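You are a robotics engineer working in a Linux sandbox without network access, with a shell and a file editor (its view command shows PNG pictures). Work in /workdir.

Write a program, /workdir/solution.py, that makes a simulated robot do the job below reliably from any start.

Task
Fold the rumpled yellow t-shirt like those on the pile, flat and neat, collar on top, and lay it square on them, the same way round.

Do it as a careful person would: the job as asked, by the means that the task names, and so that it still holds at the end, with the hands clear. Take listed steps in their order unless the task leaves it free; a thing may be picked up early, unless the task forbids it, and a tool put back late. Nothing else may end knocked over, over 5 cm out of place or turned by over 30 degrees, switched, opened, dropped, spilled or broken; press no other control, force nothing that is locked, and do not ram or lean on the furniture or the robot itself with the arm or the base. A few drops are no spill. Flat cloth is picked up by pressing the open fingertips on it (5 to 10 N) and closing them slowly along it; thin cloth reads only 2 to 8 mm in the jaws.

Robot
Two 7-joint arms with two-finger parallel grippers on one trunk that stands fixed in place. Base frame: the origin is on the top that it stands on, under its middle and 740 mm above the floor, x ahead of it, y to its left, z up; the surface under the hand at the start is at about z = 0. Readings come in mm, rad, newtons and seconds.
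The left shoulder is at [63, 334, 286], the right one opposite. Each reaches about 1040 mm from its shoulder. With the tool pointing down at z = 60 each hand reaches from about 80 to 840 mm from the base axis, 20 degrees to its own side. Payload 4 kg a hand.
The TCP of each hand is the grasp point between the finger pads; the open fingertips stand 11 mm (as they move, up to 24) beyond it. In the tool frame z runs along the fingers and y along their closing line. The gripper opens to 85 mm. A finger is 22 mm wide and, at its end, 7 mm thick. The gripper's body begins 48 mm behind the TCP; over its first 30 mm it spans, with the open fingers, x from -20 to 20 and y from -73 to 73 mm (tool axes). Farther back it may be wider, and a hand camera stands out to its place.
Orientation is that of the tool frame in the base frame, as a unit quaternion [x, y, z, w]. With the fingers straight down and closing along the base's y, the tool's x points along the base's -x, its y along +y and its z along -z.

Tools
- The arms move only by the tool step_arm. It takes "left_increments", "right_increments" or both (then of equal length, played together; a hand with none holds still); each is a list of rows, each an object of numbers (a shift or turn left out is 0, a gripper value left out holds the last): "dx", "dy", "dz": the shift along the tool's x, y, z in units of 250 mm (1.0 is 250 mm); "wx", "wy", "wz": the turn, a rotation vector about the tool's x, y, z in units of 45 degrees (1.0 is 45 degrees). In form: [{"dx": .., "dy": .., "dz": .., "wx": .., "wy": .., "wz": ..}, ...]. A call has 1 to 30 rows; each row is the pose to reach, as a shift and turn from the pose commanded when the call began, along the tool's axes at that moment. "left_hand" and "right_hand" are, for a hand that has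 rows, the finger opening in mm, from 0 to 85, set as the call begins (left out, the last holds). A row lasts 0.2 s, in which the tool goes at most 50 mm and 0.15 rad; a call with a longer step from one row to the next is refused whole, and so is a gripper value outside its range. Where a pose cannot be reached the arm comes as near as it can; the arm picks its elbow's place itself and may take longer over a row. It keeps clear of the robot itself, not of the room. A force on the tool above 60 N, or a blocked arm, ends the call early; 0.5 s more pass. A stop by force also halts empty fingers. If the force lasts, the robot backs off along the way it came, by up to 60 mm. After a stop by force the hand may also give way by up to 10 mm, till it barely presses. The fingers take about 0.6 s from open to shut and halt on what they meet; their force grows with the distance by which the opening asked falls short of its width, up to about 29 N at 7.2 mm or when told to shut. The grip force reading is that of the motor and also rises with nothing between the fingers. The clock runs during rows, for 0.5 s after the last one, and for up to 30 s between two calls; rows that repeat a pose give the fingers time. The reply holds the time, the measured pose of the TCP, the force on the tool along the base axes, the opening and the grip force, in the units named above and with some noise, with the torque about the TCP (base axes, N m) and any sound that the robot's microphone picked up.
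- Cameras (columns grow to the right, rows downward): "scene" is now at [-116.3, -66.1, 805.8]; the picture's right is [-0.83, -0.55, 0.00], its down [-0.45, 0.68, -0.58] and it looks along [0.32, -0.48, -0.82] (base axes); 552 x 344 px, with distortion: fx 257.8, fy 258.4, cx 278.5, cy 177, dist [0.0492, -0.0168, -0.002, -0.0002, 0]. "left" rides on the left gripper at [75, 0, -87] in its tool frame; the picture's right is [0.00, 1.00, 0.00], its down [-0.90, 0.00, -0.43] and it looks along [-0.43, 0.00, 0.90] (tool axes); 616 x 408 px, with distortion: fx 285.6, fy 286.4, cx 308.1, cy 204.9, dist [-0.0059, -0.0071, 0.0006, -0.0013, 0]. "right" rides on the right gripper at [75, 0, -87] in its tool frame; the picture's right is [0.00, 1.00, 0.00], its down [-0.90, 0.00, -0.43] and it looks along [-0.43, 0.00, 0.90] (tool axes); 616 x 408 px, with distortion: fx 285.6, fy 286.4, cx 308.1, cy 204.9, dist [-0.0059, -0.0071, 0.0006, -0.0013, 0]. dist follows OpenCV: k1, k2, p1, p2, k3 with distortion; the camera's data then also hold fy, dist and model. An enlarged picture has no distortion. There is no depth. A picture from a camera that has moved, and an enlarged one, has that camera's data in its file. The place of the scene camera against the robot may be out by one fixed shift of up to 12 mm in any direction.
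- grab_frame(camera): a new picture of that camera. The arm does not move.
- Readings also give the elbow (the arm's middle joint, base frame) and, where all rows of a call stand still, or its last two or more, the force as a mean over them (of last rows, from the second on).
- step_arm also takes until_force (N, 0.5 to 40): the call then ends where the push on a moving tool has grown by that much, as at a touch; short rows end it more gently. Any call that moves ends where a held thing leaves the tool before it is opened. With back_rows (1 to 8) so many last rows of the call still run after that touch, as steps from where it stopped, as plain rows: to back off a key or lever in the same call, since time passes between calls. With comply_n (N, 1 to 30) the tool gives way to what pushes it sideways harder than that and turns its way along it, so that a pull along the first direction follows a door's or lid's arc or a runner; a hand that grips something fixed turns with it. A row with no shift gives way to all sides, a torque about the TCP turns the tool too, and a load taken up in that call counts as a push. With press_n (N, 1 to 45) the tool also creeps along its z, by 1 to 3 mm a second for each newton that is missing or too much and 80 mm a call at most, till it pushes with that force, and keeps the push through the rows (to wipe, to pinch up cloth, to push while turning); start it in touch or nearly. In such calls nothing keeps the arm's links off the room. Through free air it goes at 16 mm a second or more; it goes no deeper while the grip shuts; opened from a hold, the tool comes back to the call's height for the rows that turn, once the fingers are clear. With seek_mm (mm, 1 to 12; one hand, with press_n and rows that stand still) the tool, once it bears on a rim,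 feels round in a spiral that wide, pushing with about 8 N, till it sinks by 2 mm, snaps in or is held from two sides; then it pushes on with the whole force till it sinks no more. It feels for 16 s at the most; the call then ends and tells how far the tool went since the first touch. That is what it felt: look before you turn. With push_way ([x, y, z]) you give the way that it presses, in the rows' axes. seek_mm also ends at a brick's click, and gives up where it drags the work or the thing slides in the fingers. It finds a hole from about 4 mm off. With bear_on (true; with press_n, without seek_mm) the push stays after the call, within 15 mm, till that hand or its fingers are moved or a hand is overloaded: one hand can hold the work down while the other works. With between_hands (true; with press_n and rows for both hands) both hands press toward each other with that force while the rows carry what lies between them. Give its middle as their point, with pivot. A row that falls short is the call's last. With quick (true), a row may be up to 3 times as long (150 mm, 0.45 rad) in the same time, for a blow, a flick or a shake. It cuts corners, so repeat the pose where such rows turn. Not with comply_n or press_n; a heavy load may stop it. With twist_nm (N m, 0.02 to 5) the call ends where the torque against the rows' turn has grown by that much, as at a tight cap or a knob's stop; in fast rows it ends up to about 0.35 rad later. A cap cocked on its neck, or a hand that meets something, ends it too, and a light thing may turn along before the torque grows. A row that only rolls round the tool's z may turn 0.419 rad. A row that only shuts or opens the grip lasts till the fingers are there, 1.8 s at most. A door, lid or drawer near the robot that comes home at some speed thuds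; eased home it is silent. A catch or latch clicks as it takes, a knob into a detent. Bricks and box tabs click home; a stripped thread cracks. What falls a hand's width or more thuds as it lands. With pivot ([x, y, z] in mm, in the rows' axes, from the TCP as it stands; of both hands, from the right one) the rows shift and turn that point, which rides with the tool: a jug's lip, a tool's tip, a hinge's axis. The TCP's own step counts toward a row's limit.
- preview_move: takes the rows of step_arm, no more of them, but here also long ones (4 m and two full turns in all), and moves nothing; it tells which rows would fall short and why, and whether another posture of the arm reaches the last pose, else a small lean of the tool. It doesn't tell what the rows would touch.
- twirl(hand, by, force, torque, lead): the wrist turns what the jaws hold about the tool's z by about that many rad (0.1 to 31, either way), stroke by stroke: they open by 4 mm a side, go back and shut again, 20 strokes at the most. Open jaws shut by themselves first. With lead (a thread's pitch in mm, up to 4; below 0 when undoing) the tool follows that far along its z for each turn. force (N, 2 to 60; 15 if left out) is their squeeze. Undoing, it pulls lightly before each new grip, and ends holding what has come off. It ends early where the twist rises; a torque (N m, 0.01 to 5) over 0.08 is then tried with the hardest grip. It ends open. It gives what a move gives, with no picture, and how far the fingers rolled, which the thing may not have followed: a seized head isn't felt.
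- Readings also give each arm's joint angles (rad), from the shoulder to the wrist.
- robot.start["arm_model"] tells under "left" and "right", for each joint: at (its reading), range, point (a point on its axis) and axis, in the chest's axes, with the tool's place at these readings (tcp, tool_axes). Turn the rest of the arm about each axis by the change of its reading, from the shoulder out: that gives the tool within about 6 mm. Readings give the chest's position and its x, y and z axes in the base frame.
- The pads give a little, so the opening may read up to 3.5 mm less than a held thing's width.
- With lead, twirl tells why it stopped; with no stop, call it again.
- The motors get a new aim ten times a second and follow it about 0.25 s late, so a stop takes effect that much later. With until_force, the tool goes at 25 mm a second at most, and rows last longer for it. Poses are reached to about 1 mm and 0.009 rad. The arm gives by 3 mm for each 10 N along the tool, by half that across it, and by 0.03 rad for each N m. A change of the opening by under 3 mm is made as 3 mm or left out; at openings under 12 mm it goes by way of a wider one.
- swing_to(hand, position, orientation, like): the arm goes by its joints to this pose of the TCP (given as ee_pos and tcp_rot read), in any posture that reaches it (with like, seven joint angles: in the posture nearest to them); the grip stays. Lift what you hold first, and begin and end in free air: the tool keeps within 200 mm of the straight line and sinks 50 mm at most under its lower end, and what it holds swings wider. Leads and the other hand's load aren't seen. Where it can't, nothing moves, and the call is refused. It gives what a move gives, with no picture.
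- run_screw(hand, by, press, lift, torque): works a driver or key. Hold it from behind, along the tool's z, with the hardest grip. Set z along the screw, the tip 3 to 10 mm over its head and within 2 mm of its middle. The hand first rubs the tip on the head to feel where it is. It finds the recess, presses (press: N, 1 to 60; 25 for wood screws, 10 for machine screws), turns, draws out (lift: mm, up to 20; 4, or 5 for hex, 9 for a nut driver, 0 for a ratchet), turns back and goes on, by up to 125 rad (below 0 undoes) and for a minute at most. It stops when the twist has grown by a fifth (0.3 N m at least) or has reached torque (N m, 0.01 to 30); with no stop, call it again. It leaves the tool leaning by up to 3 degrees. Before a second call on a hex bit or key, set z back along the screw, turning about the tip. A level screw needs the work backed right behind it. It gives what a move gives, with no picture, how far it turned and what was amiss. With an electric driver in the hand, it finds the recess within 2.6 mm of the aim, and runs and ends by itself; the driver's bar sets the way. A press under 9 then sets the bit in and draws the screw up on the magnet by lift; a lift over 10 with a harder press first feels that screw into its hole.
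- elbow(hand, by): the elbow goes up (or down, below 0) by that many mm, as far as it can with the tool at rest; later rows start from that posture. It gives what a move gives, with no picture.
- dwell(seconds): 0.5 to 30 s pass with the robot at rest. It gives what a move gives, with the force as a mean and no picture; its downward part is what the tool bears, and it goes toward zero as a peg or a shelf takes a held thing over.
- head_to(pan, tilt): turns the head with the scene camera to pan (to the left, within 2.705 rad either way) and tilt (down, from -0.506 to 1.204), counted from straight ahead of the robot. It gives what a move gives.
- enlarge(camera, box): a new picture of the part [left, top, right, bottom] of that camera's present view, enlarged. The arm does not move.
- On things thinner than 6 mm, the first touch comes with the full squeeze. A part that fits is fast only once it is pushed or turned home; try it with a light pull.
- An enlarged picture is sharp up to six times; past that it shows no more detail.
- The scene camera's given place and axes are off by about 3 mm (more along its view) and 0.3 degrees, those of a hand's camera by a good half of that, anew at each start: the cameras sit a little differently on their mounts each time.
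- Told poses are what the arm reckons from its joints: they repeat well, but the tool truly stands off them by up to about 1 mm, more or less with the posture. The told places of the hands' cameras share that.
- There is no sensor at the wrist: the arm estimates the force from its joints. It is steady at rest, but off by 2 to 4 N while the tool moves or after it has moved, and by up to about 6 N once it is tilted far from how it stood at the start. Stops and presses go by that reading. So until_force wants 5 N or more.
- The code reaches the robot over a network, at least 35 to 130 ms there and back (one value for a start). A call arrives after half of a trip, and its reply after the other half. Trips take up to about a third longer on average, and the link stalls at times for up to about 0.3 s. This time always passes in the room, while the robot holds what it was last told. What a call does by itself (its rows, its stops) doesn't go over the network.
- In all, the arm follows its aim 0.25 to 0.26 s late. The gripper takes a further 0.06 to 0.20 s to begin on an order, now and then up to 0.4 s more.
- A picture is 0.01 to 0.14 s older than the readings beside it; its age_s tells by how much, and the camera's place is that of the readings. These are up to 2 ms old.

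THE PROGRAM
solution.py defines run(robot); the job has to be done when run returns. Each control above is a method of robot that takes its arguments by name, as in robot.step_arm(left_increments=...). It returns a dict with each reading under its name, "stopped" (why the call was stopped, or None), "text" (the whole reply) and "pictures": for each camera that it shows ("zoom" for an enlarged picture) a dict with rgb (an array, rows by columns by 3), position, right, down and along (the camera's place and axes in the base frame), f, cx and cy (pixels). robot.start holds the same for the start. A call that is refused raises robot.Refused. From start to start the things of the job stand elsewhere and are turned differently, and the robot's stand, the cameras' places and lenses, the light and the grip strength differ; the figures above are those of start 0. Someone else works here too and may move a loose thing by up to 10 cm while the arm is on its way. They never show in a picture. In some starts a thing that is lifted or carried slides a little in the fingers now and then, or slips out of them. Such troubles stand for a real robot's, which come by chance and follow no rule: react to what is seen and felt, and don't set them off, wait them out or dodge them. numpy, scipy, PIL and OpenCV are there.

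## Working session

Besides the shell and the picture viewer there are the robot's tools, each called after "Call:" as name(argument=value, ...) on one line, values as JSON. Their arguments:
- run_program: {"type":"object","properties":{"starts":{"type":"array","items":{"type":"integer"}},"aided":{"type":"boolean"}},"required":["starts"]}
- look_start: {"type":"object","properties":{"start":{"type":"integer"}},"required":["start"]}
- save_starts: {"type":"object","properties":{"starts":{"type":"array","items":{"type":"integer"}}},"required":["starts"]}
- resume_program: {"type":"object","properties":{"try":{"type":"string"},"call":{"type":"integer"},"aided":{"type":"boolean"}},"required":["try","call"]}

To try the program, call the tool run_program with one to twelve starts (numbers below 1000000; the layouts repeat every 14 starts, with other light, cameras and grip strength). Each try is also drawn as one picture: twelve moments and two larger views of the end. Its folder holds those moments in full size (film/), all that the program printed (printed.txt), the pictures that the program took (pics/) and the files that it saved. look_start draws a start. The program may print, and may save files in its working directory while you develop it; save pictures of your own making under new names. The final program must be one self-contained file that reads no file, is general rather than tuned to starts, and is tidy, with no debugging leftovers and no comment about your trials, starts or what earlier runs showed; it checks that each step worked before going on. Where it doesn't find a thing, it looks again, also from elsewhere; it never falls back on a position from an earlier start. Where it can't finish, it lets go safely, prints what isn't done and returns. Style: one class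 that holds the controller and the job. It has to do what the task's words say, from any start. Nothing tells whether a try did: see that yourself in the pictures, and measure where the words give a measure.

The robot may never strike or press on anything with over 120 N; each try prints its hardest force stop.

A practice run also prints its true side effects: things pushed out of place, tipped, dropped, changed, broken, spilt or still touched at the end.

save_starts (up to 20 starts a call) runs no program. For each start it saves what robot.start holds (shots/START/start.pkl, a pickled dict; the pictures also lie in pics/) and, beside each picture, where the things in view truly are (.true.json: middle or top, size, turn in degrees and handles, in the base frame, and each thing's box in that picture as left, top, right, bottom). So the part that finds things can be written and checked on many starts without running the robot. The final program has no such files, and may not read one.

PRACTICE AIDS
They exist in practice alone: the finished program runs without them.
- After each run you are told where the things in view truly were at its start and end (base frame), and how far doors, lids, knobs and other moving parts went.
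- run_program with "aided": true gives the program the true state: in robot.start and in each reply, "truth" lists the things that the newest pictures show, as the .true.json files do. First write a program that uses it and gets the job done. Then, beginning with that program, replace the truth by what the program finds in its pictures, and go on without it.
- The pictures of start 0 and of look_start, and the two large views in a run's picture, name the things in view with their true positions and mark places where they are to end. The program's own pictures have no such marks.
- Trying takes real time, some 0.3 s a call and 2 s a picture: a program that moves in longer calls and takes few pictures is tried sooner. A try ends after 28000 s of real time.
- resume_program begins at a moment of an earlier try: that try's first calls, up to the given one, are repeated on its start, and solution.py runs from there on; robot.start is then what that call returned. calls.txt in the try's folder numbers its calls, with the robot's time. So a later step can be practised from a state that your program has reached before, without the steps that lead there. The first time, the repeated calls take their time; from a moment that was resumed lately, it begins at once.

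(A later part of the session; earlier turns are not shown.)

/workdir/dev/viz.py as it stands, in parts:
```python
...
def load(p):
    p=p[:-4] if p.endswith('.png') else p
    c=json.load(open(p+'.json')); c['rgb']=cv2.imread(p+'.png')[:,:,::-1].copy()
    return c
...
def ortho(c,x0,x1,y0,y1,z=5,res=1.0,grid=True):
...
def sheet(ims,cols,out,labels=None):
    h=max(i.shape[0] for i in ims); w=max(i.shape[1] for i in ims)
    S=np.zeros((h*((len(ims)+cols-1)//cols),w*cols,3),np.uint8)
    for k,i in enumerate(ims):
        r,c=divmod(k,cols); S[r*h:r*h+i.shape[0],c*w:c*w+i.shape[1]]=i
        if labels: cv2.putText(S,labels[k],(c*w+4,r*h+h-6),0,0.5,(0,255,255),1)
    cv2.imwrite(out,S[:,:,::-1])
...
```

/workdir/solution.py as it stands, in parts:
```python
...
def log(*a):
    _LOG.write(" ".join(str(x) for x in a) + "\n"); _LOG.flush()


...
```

View /workdir/v/a.png

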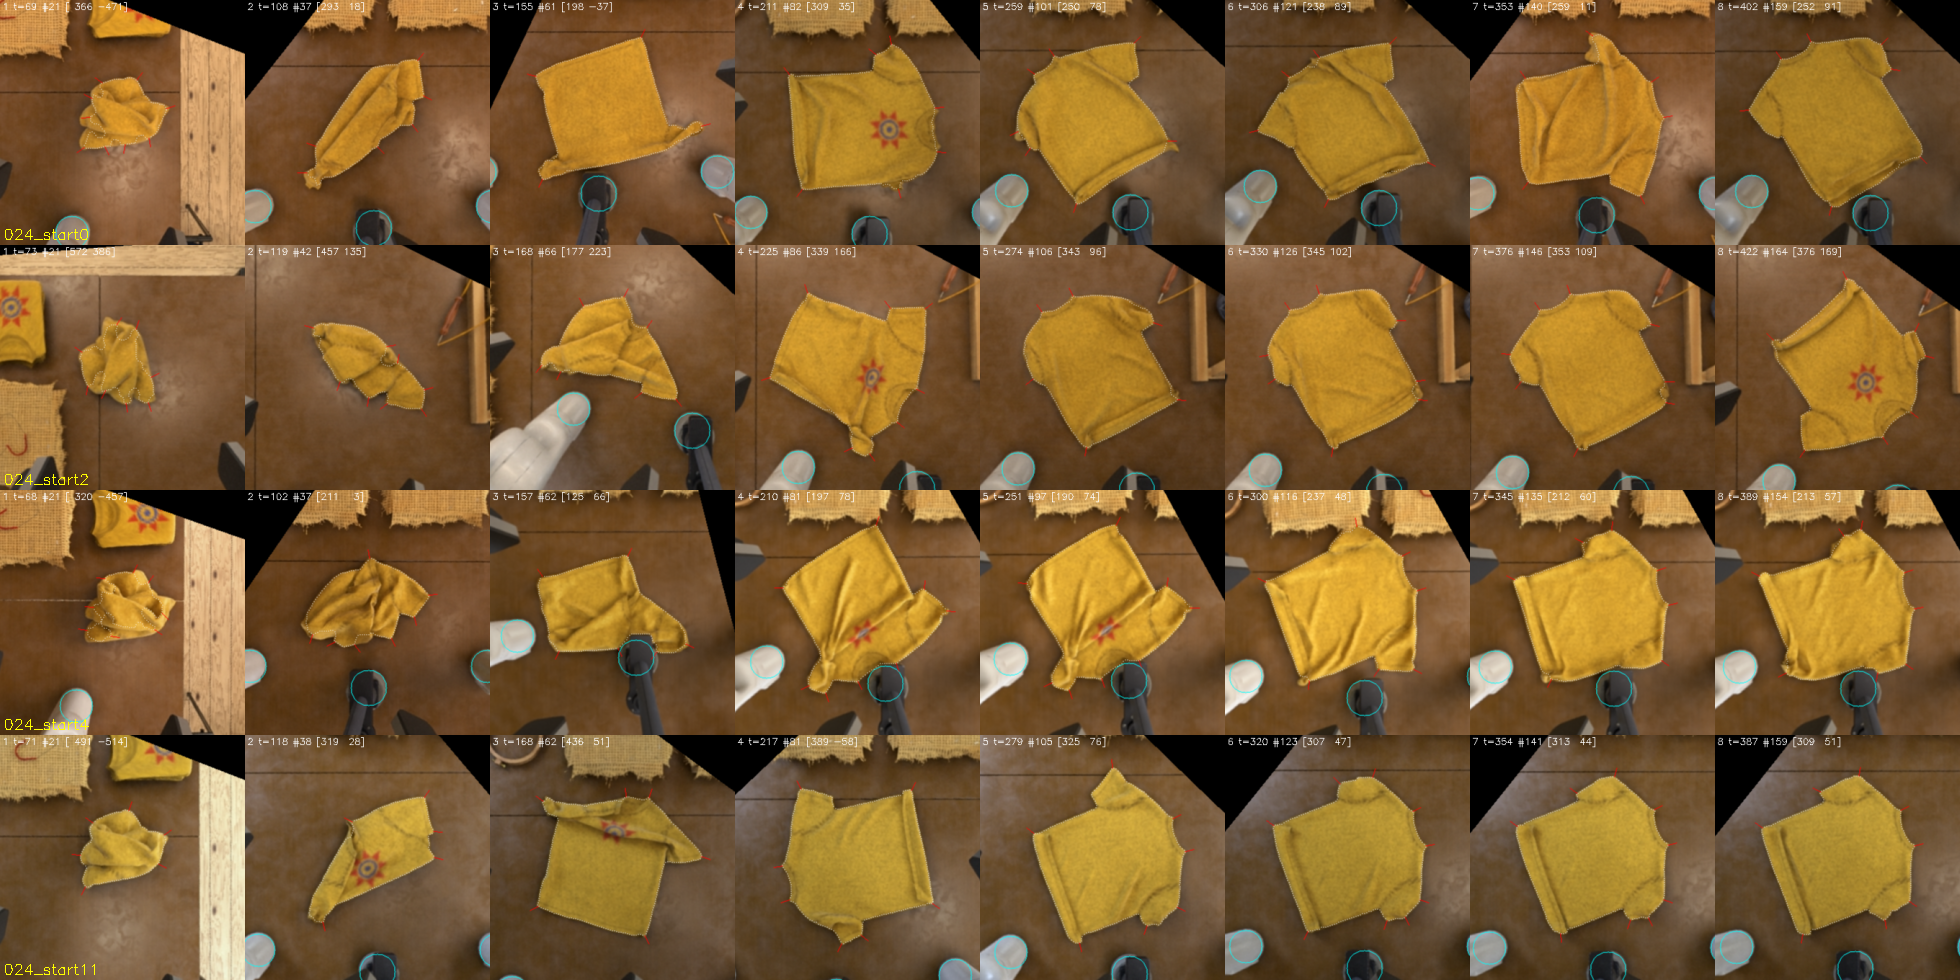

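View /workdir/v/s.png

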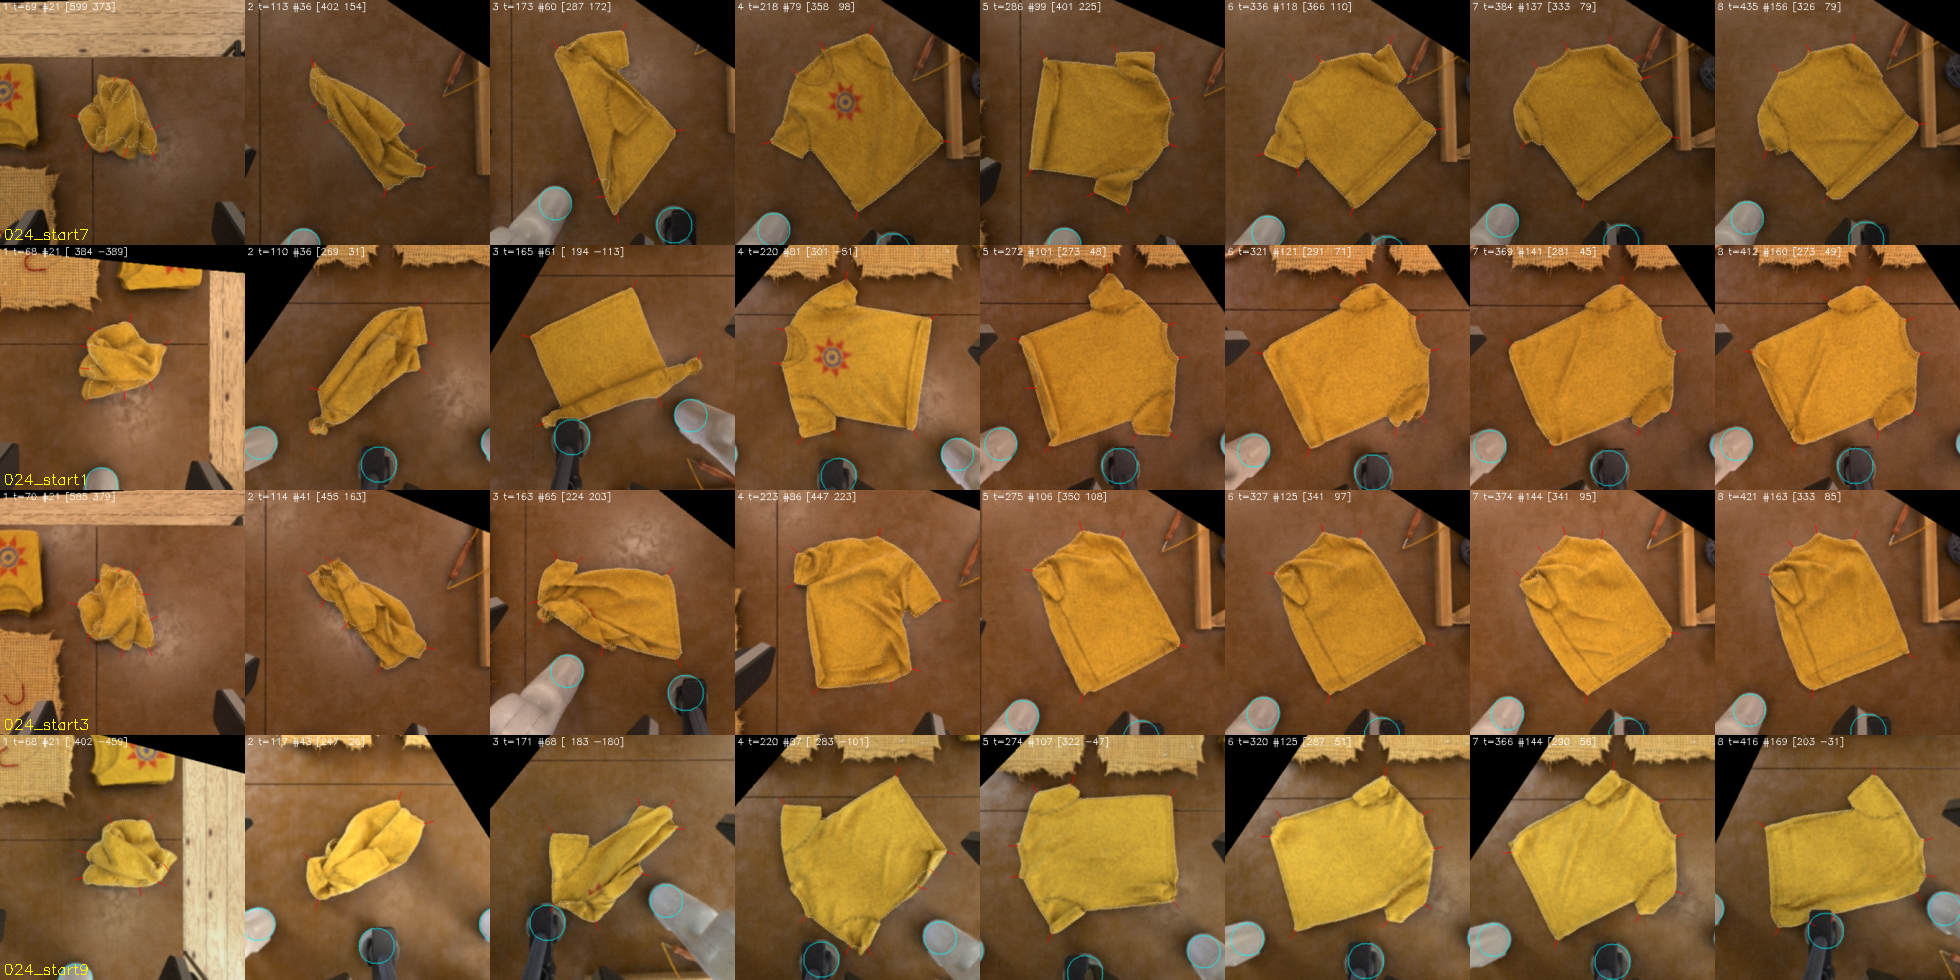

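```bash
cd /workdir; rm -f v/s.png; cat > dev/near.py <<'E'
import sys,re; sys.path.insert(0,'/workdir/dev')
from viz import *
# usage: near.py cols res run:shot ...
def shot(run,k,res=1.0,half=300,z=5):
    fs=[x for x in sorted(glob.glob(f'/workdir/runs/{run}/pics/*.png')) if '000_' not in x]
    L=open(f'/workdir/runs/{run}/log.txt').read().split('\n'); n=-1; hits=[]
    for l in L:
        if ' picture ' in l: n+=1
        if '< find_shirt' in l: hits.append((n,np.array(re.search(r'middle=\[([^\]]*)\]',l).group(1).split(),float)))
    n,m=hits[k-1]
    return ortho(load(fs[n]),m[0]-half,m[0]+half,m[1]-half,m[1]+half,z=z,res=res,grid=False)
if __name__=='__main__':
    a=[x.split(':') for x in sys.argv[4:]]
    sheet([shot(r,int(k),float(sys.argv[2]),int(sys.argv[3])) for r,k in a],int(sys.argv[1]),'/workdir/v/s.png',sys.argv[4:])
E
python3 dev/near.py 3 0.95 290 024_start11:6 024_start7:6 024_start1:5 024_start2:5 024_start0:5 024_start3:5; m=$(grep -n "^def run" runs/010_start8/solution.py | cut -d: -f1); tail -n +$m runs/010_start8/solution.py; awk '/279s/,/320s/' runs/024_start11/log.txt | cut -c1-330 | head -50
```

```text
def run(robot):
    b = Base(robot)
    print(b.cmd)
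    def both(pts, w=140):
        return {"left": [[x, w, z] for x, z in pts], "right": [[x, -w, z] for x, z in pts]}
    b.move(both([(420, 510), (530, 510)]), hold=3)
    b.log("up")
    b.move(both([(510, 440), (85, 45), (80, 30)], 138))
    b.log("laid")
    b.grip({"left": 45, "right": 45})
    b.move({h: b.cmd[h] + [20, 0, 120, 0, 0, 0] for h in HANDS})
    b.move({"left": [200, 330, 450, b.cmd["left"][3], 0, 0], "right": [300, -20, 480, b.cmd["right"][3], 0, 0]}, grips={"left": 85, "right": 85}, fast=True)
    b.shot("right")
    b.zoom("right", [130, 20, 490, 330])
    b.log("end")
[279s 1813r] > pinch ({cost=2.09}, 38)
  #106 [281.5] swin 0 {'hand': 'left'} |l [244, 285, 540] F=[1.6, -1.8, 1.3] w=85.1 g=0.1 j=[0.4, -0.4, 0.0, 1.4, 0.1, 1.8, 0.3] 
  #107 [285.7] swin 0 {'hand': 'right'} |r [77, -141, 540] F=[-0.2, -0.4, -0.9] w=85.1 g=0.1 j=[1.4, -0.4, -0.0, 1.4, -0.1, 1.8, 0.4] 
  #108 [288.6] step 7 {'quick': True, 'left_hand': 38.0, 'right_hand': 38.0} |l [378, 252, 108] F=[-0.7, -1.0, 0.5] w=37.6 g=0.1 j=[0.4, 0.4, 0.1, 2.2, -0.1, 0.6, 0.6] |r [105, 144, 108] F=[-1.4, -1.3, -0.3] w=38.4 g=0.0 j=[1.4, 0.6, -0.1, 1.8, 0.0, 0.7, 0.3] 
  #109 [289.8] step 3 {} |l [378, 252, 28] F=[0.4, -1.1, 2.4] w=37.6 g=0.1 j=[0.3, 0.6, 0.1, 2.2, -0.1, 0.3, 0.6] |r [105, 144, 28] F=[-1.0, 1.1, -0.5] w=38.4 g=0.1 j=[1.4, 0.8, -0.1, 1.7, 0.1, 0.6, 0.3] 
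  #110 [291.5] step 3 {'press_n': 7} |l [378, 252, 27] F=[0.0, -0.2, 6.0] w=38.1 g=0.2 j=[0.3, 0.6, 0.1, 2.2, -0.1, 0.3, 0.6] |r [105, 146, 26] F=[0.8, -1.2, 7.9] w=38.1 g=1.2 j=[1.4, 0.8, -0.1, 1.7, 0.1, 0.6, 0.3] 
  #111 [294.3] step 2 {'press_n': 7, 'left_hand': 0.0, 'right_hand': 0.0} |l [378, 250, 28] F=[-0.9, -2.7, 7.1] w=3.2 g=22.4 j=[0.3, 0.6, 0.1, 2.2, -0.1, 0.3, 0.6] |r [107, 148, 28] F=[2.5, 1.6, 6.9] w=4.8 g=23.1 j=[1.4, 0.8, -0.1, 1.7, 0.1, 0.6, 0.3] 
   < pinch True
   poses {'left': array([377.79, 251.45,  28.  ,   2.44,  -0.  ,   0.  ]), 'right': array([104.35, 144.92,  28.  ,   4.97,   0.  ,   0.  ])}
  #112 [298.0] step 14 {} |l [350, 144, 487] F=[1.0, -2.3, -0.2] w=3.2 g=23.1 j=[0.7, 0.1, 0.1, 1.2, -0.0, 1.9, -1.1] |r [352, -142, 485] F=[-1.2, 0.7, -2.2] w=4.0 g=23.1 j=[0.5, 0.1, -0.0, 1.2, 0.0, 1.9, 2.5] 
[298s 1953r] > tauten ()
  #113 [299.6] step 26 {'until_force': 5.5} |l [349, 156, 488] F=[0.6, -6.1, 0.5] w=3.2 g=22.6 j=[0.7, 0.1, 0.1, 1.2, -0.0, 1.9, -1.0] |r [352, -154, 485] F=[-1.1, 3.9, -0.9] w=4.5 g=23.0 j=[0.5, 0.1, -0.0, 1.2, -0.0, 1.9, 2.5] STOPPED stopped in row 5 (left hand): the force on the tool changed by as much as was asked; the comma
    NOTE ["stopped in row 5 (left hand): the force on the tool changed by as much as was asked; the commanded pose now lies on the row's line, as far along as the tool got"]
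  #114 [300.4] step 1 {} |l [349, 153, 488] F=[0.2, -4.9, 0.1] w=3.2 g=23.0 j=[0.7, 0.1, 0.1, 1.2, -0.0, 1.9, -1.0] |r [352, -151, 486] F=[-2.1, 3.7, -1.8] w=4.5 g=22.8 j=[0.5, 0.1, -0.0, 1.2, 0.0, 1.9, 2.5] 
   < tauten 303.41
[300s 1976r] > finish_lay ({cost=10.03}, [319.37  -8.78])
  #115 [307.1] step 30 {} |l [396, 240, 34] F=[-2.4, -1.8, -0.1] w=3.2 g=22.9 j=[0.2, 0.6, -0.0, 2.2, 0.1, 0.4, 0.4] |r [114, 132, 32] F=[2.8, -1.2, 1.8] w=4.0 g=22.7 j=[1.2, 0.8, -0.5, 1.8, 0.5, 0.7, -0.1] 
  #116 [308.5] step 2 {'left_hand': 36.0, 'right_hand': 36.0} |l [398, 239, 34] F=[-0.6, -1.0, -0.8] w=36.0 g=0.0 j=[0.2, 0.6, -0.0, 2.2, 0.1, 0.4, 0.4] |r [111, 132, 30] F=[0.5, -1.5, 1.4] w=36.0 g=0.1 j=[1.2, 0.8, -0.5, 1.8, 0.5, 0.7, -0.1] 
  #117 [309.8] step 3 {} |l [398, 239, 115] F=[1.7, -1.0, 0.4] w=36.0 g=0.1 j=[0.2, 0.4, -0.1, 2.1, 0.0, 0.6, 0.5] |r [111, 133, 111] F=[-1.6, 1.1, -2.4] w=36.0 g=0.1 j=[1.1, 0.7, -0.5, 1.7, 0.4, 0.9, -0.1] 
  #118 [313.2] step 7 {'quick': True} |l [242, 278, 540] F=[0.7, -1.4, 0.3] w=36.0 g=0.1 j=[0.2, -0.4, -0.1, 1.4, 0.1, 1.8, 0.4] |r [81, -142, 540] F=[-1.0, -1.0, -0.6] w=36.0 g=0.1 j=[0.9, -0.4, -0.2, 1.4, -0.2, 1.9, 0.7] 
   poses {'left': array([398.38, 234.55,  34.  ,   2.38,   0.  ,   0.  ]), 'right': array([110.45, 138.88,  34.  ,   4.92,   0.  ,   0.  ])}
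[313s 2086r] > find_shirt ()
  #119 [316.7] swin 0 {'hand': 'right'} |r [180, -182, 540] F=[-2.1, 0.3, -1.0] w=36.0 g=0.0 j=[0.9, -0.4, 0.0, 1.5, -0.0, 1.8, 0.0] 
  #120 [318.0] step 1 {'quick': True, 'right_hand': 85.0} |r [211, -143, 540] F=[-1.3, -1.0, 0.8] w=85.1 g=0.1 j=[0.9, -0.4, 0.0, 1.5, -0.0, 1.6, 0.0] 
  #121 [318.8] step 1 {} |r [211, -143, 540] F=[-1.3, -1.2, 0.8] w=85.1 g=0.0 j=[0.9, -0.4, 0.0, 1.5, -0.0, 1.6, 0.0] 
  #122 picture {'camera': 'right'}
    TRUTH [[107, 121, 9], [388, 199, 13], [489, 33, 1], [163, -101, 1]] [382, -142, 2] 0.84 32.0
  #123 [319.7] step 1 {'quick': True} |r [180, -182, 540] F=[-0.5, 0.5, 0.3] w=85.1 g=0.1 j=[0.9, -0.5, 0.0, 1.5, -0.0, 1.8, 0.0] 
   < find_shirt {area=126772.00 box=((308.65, 28.35), (413.29, 393.84), 20.28) middle=[307.27  47.24] squareness=0.78 ink=0.00}
   < fit ([229.85 247.31  -1.21], arr(max 51))
   < tips ({point=[396. 252.] fill=0.31}, {point=[102. 158.] fill=0.31}, {point=[132. -62.] fill=0.34}, {point=[ 340. -170.] fill=0.35}, {point=[512.  68.] fill=0.36}, {point=[ 436. -134.] fill=0.38}, {point=[ 190. -154.] fill=0.42}, {point=[ 142. -112.] fill=0.42}, {point=[530. -22.] fill=0.43})
   < find_hem (1.00, ({point=[396. 252.] fill=0.31}, {point=[102. 158.] fill=0.31}))
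   < plan_lift {cost=1.97}
[320s 2099r] > pinch ({cost=1.97}, 38)
```

View /workdir/v/s.png

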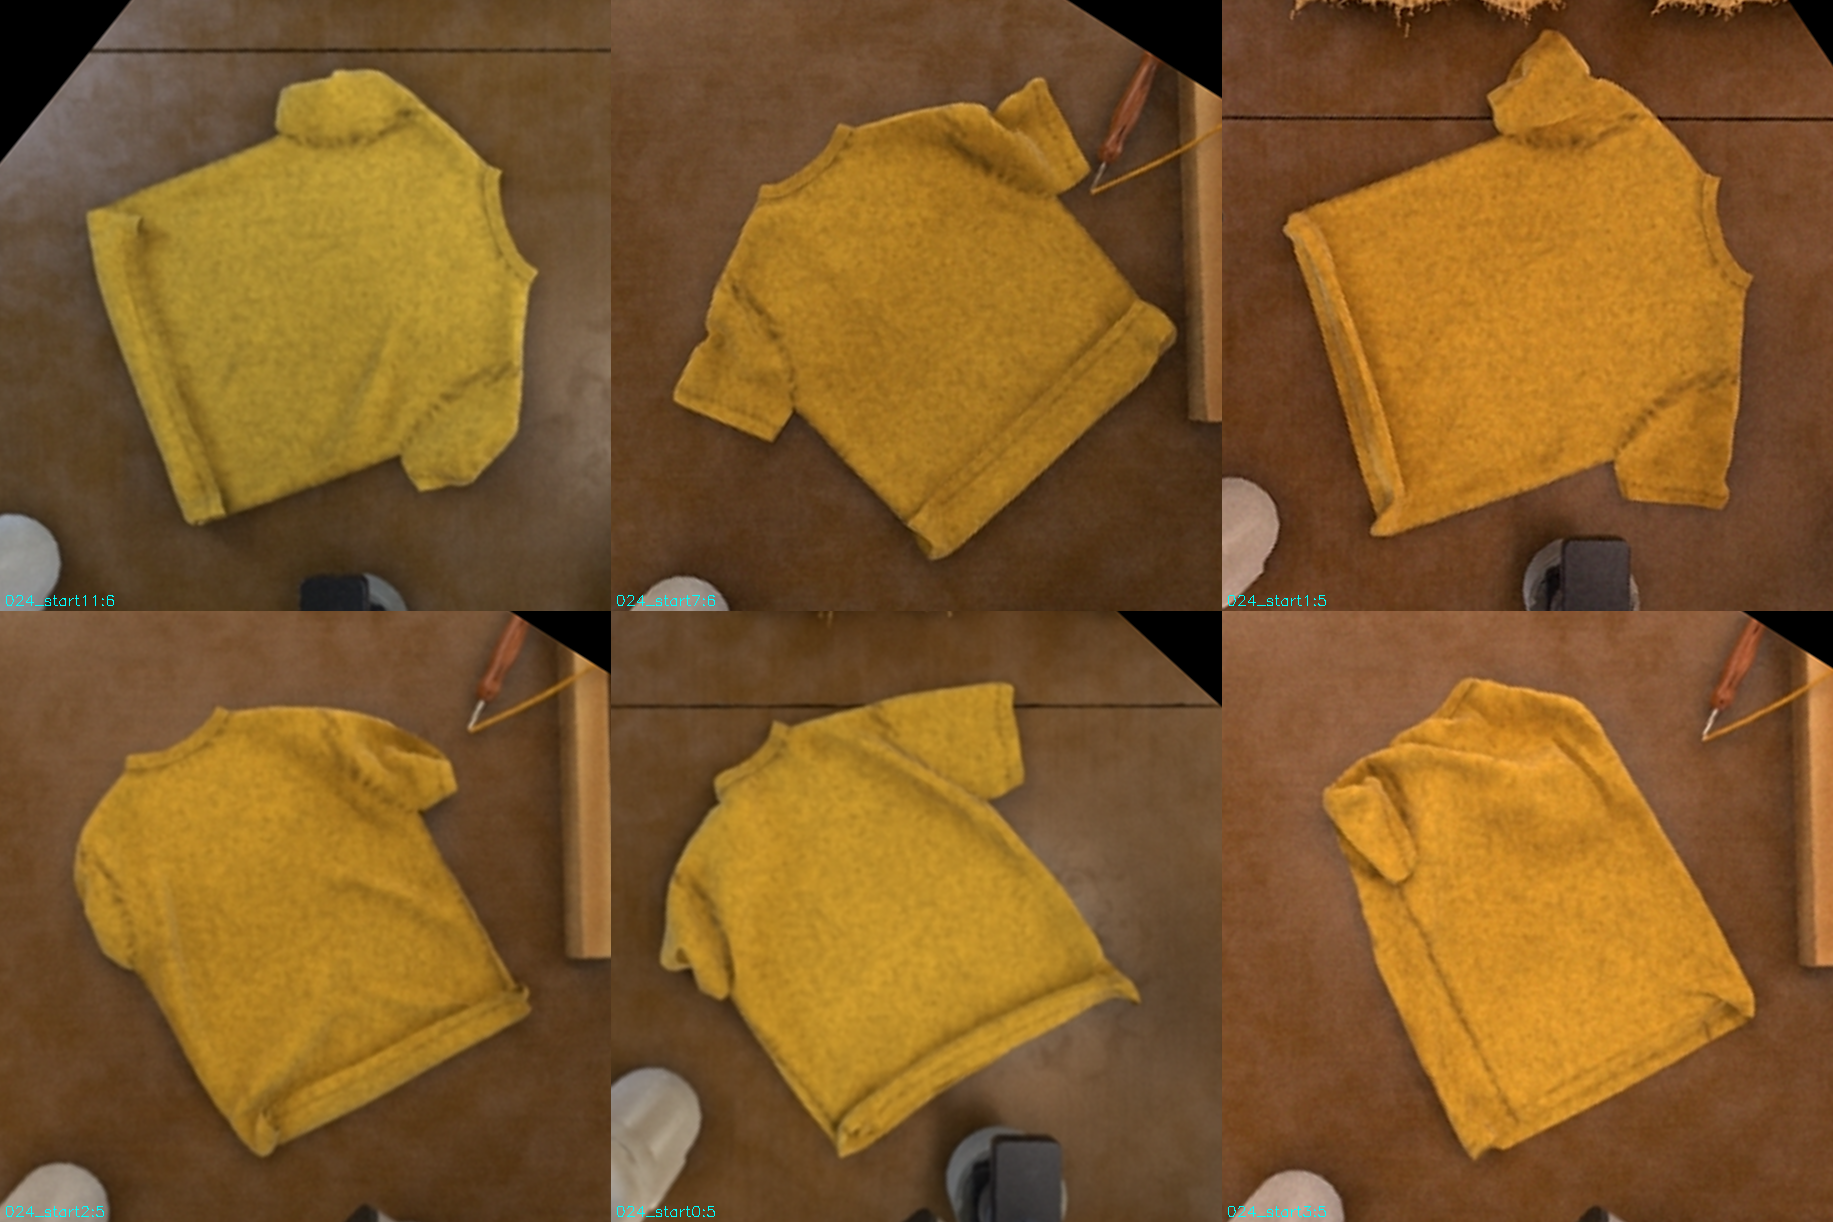

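```bash
cd /workdir; for s in 0 2 4 11 7 1 3 9; do echo "== $s"; grep -n -e NOTE -e TROUBLE -e REFUSED runs/024_start$s/log.txt | grep -v "changed by as much" | cut -c1-260; grep "< tauten" runs/024_start$s/log.txt | tr '\n' ' '; echo; grep -o "pinch ({cost=[0-9.]*\|finish_lay ({cost=[0-9.]*\|pinch False" runs/024_start$s/log.txt | sed 's/ ({cost//' | tr '\n' ' '; echo; done; grep -B7 -A3 "60 N" runs/024_start7/log.txt | cut -c1-300;  grep -B6 -A3 "60 N" runs/024_start4/log.txt | cut -c1-300
```

```text
== 0
312:  TROUBLE in spread_out the shirt would not lie flat
   < tauten 442.00    < tauten 306.00    < tauten 291.01    < tauten 304.52    < tauten 350.70    < tauten 276.50 
pinch=3.80 pinch=6.40 finish_lay=24.03 pinch=2.73 finish_lay=11.67 pinch=13.16 finish_lay=123.59 pinch=48.74 finish_lay=25.04 pinch=6.93 finish_lay=18.64 pinch=3.14 finish_lay=20.12 pinch=3.51 
== 2
331:  TROUBLE in spread_out the shirt would not lie flat
   < tauten 384.00    < tauten 347.80    < tauten 260.61    < tauten 273.82    < tauten 258.90    < tauten 253.90    < tauten 340.20 
pinch=5.61 pinch=2.71 finish_lay=13.06 pinch=2.16 finish_lay=12.68 pinch=11.84 finish_lay=13.63 pinch=3.33 finish_lay=13.75 pinch=3.34 finish_lay=14.25 pinch=3.94 finish_lay=5.48 pinch=6.24 finish_lay=42.11 
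== 4
164:    NOTE ['stopped in row 3 (right hand): the force on the tool passed its limit at 60 N (the readings are from after the stop); the commanded pose is now the measured one']
311:  TROUBLE in spread_out the shirt would not lie flat
   < tauten 348.00    < tauten 324.60    < tauten 266.80    < tauten 276.64    < tauten 281.40    < tauten 328.20 
pinch=3.51 pinch=3.76 finish_lay=28.49 pinch=5.88 finish_lay=28.51 pinch=16.82 pinch False pinch=19.36 finish_lay=12.21 pinch=3.04 finish_lay=15.82 pinch=7.58 finish_lay=15.84 pinch=30.41 finish_lay=31.11 
== 11
315:  TROUBLE in spread_out the shirt would not lie flat
   < tauten 464.41    < tauten 289.50    < tauten 314.81    < tauten 303.41    < tauten 288.90    < tauten 289.40    < tauten 283.31 
pinch=3.44 pinch=3.64 finish_lay=2.16 pinch=2.30 finish_lay=10.76 pinch=11.74 finish_lay=96.18 pinch=2.09 finish_lay=10.03 pinch=1.97 finish_lay=9.44 pinch=1.98 finish_lay=9.67 pinch=2.00 finish_lay=9.34 
== 7
306:    NOTE ['stopped in row 3 (right hand): the force on the tool passed its limit at 60 N (the readings are from after the stop); the commanded pose is now the measured one']
308:  TROUBLE in pinch an arm was held up
309:  TROUBLE in spread_out an arm was held up
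   < tauten 454.30    < tauten 302.50    < tauten 291.80    < tauten 283.91    < tauten 289.00    < tauten 281.90 
pinch=6.08 pinch=2.91 finish_lay=16.77 pinch=5.15 finish_lay=26.89 pinch=35.21 finish_lay=39.51 pinch=43.47 finish_lay=22.79 pinch=36.14 finish_lay=23.65 pinch=28.35 finish_lay=22.37 pinch=53.54 
== 1
316:  TROUBLE in spread_out the shirt would not lie flat
   < tauten 437.10    < tauten 299.80    < tauten 282.91    < tauten 298.02    < tauten 283.51    < tauten 279.62    < tauten 274.81 
pinch=3.75 pinch=15.82 finish_lay=27.19 pinch=2.28 finish_lay=11.85 pinch=11.44 finish_lay=11.52 pinch=3.58 finish_lay=10.24 pinch=2.77 finish_lay=9.18 pinch=2.20 finish_lay=8.85 pinch=2.18 finish_lay=8.82 
== 3
320:  TROUBLE in spread_out the shirt would not lie flat
   < tauten 390.50    < tauten 345.30    < tauten 285.71    < tauten 292.00    < tauten 295.22    < tauten 293.31    < tauten 285.91 
pinch=4.39 pinch=2.70 finish_lay=13.72 pinch=2.77 finish_lay=16.78 pinch=4.97 finish_lay=16.06 pinch=3.95 finish_lay=15.53 pinch=3.38 finish_lay=15.69 pinch=5.72 finish_lay=15.19 pinch=4.01 finish_lay=15.07 
== 9
339:    NOTE ['stopped in row 11 (left hand): the held thing left the tool; the commanded pose is now the measured one']
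349:  TROUBLE in spread_out the shirt would not lie flat
   < tauten 363.50    < tauten 343.71    < tauten 244.86    < tauten 285.81    < tauten 295.50    < tauten 422.00    < tauten 338.41 
pinch=12.12 pinch=4.05 finish_lay=14.89 pinch=2.28 finish_lay=12.28 pinch=4.42 finish_lay=8.21 pinch=6.68 finish_lay=138.17 pinch=3.17 finish_lay=9.03 pinch=11.09 finish_lay=22.56 pinch=5.97 finish_lay=13.19 
   < tips ({point=[248. 274.] fill=0.32}, {point=[ 320. -144.] fill=0.33}, {point=[466. 242.] fill=0.35}, {point=[120. 104.] fill=0.36}, {point=[544.  36.] fill=0.39}, {point=[522. 154.] fill=0.39})
   < find_hem (0.98, ({point=[120. 104.] fill=0.36}, {point=[ 320. -144.] fill=0.33}))
   < plan_lift {cost=53.54}
[435s 2790r] > pinch ({cost=53.54}, 38)
  #157 [441.6] swin 0 {'hand': 'left'} |l [116, 148, 540] F=[1.5, -0.9, -0.2] w=85.3 g=0.1 j=[0.9, -0.4, -0.0, 1.4, -0.2, 1.9, -1.8] 
  #158 [451.8] swin 0 {'hand': 'right'} |r [209, -212, 540] F=[0.4, 0.2, 0.2] w=36.5 g=0.0 j=[0.8, -0.4, -0.0, 1.4, 0.1, 1.8, -0.6] 
  #159 [454.1] step 5 {'quick': True, 'left_hand': 38.0, 'right_hand': 38.0} |l [133, 90, 108] F=[0.1, 0.7, 0.0] w=37.7 g=0.0 j=[1.1, 0.3, -0.3, 2.4, 0.2, 0.6, -2.4] |r [316, -126, 108] F=[-0.6, -2.3, -2.2] w=36.5 g=0.1 j=[0.5, 0.6, -0.1, 1.9, -0.1, 1.0, -0.3] 
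  #160 [455.4] step 3 {} |l [134, 90, 49] F=[1.2, -0.8, -0.8] w=37.7 g=0.0 j=[1.3, 0.5, -0.1, 2.4, 0.4, 0.4, -2.6] |r [316, -125, 50] F=[-2.3, -1.6, 1.3] w=36.5 g=0.0 j=[0.5, 0.7, -0.1, 1.9, -0.1, 0.9, -0.3] STOPPED stopped in row 3 (right hand): the force on the tool passed its limit at 60 N (the r
    NOTE ['stopped in row 3 (right hand): the force on the tool passed its limit at 60 N (the readings are from after the stop); the commanded pose is now the measured one']
  #161 [456.3] step 1 {} |l [134, 91, 28] F=[0.2, 0.4, 0.1] w=37.7 g=0.0 j=[1.4, 0.6, -0.0, 2.4, 0.5, 0.3, -2.7] |r [317, -127, 48] F=[-7.9, -7.8, 48.3] w=42.0 g=9.3 j=[0.5, 0.7, -0.1, 1.9, -0.1, 1.0, -0.3] 
  TROUBLE in pinch an arm was held up
  TROUBLE in spread_out an arm was held up
   < find_hem (0.98, ({point=[440.  26.] fill=0.30}, {point=[266. 284.] fill=0.34}))
   < plan_lift {cost=16.82}
[210s 1750r] > pinch ({cost=16.82}, 38)
  #82 [212.7] swin 0 {'hand': 'left'} |l [241, 273, 540] F=[0.8, 0.3, -0.6] w=85.3 g=0.1 j=[0.5, -0.4, -0.0, 1.4, 0.2, 1.9, -0.5] 
  #83 [220.4] swin 0 {'hand': 'right'} |r [194, -196, 540] F=[-1.2, -0.3, 0.6] w=36.4 g=0.0 j=[0.4, -0.4, -0.0, 1.4, -0.2, 1.8, -2.4] 
  #84 [223.4] step 7 {'quick': True, 'left_hand': 38.0, 'right_hand': 38.0} |l [265, 266, 108] F=[0.4, 1.4, 0.2] w=38.4 g=0.0 j=[0.4, 0.2, 0.2, 2.4, -0.1, 0.6, -0.2] |r [422, 33, 109] F=[-1.6, 0.1, 1.0] w=36.4 g=0.0 j=[0.3, 0.6, -0.4, 2.0, 0.1, 0.3, -2.6] 
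  #85 [224.9] step 3 {} |l [265, 265, 27] F=[1.3, 1.5, 0.1] w=38.4 g=0.0 j=[0.3, 0.5, 0.1, 2.5, -0.3, 0.3, 0.0] |r [419, 33, 36] F=[-5.3, -0.2, 5.8] w=54.5 g=0.1 j=[0.5, 0.7, -0.3, 2.0, 0.1, 0.2, -2.7] STOPPED stopped in row 3 (right hand): the force on the tool passed its limit at 60 N (the reading
    NOTE ['stopped in row 3 (right hand): the force on the tool passed its limit at 60 N (the readings are from after the stop); the commanded pose is now the measured one']
  #86 [225.7] step 1 {} |l [267, 265, 29] F=[0.4, 2.8, -0.6] w=38.4 g=0.0 j=[0.3, 0.5, 0.1, 2.5, -0.3, 0.3, 0.0] |r [423, 32, 35] F=[-6.7, -4.2, 15.3] w=44.4 g=1.1 j=[0.5, 0.7, -0.3, 2.0, 0.1, 0.1, -2.7] 
  #87 [226.8] step 3 {'press_n': 7} |l [266, 265, 25] F=[0.4, 1.5, 6.0] w=38.4 g=0.3 j=[0.3, 0.6, 0.1, 2.5, -0.3, 0.3, 0.0] |r [423, 32, 35] F=[-5.3, 1.0, 8.2] w=44.0 g=0.1 j=[0.5, 0.7, -0.3, 2.0, 0.1, 0.2, -2.6] 
  #88 [230.2] step 2 {'press_n': 7, 'left_hand': 0.0, 'right_hand': 0.0} |l [266, 264, 27] F=[-1.0, 1.2, 6.4] w=3.6 g=33.9 j=[0.3, 0.5, 0.1, 2.5, -0.3, 0.3, 0.0] |r [425, 33, 27] F=[-1.9, -1.5, 7.3] w=0.0 g=25.9 j=[0.5, 0.8, -0.3, 1.9, 0.1, 0.2, -2.6] 
```

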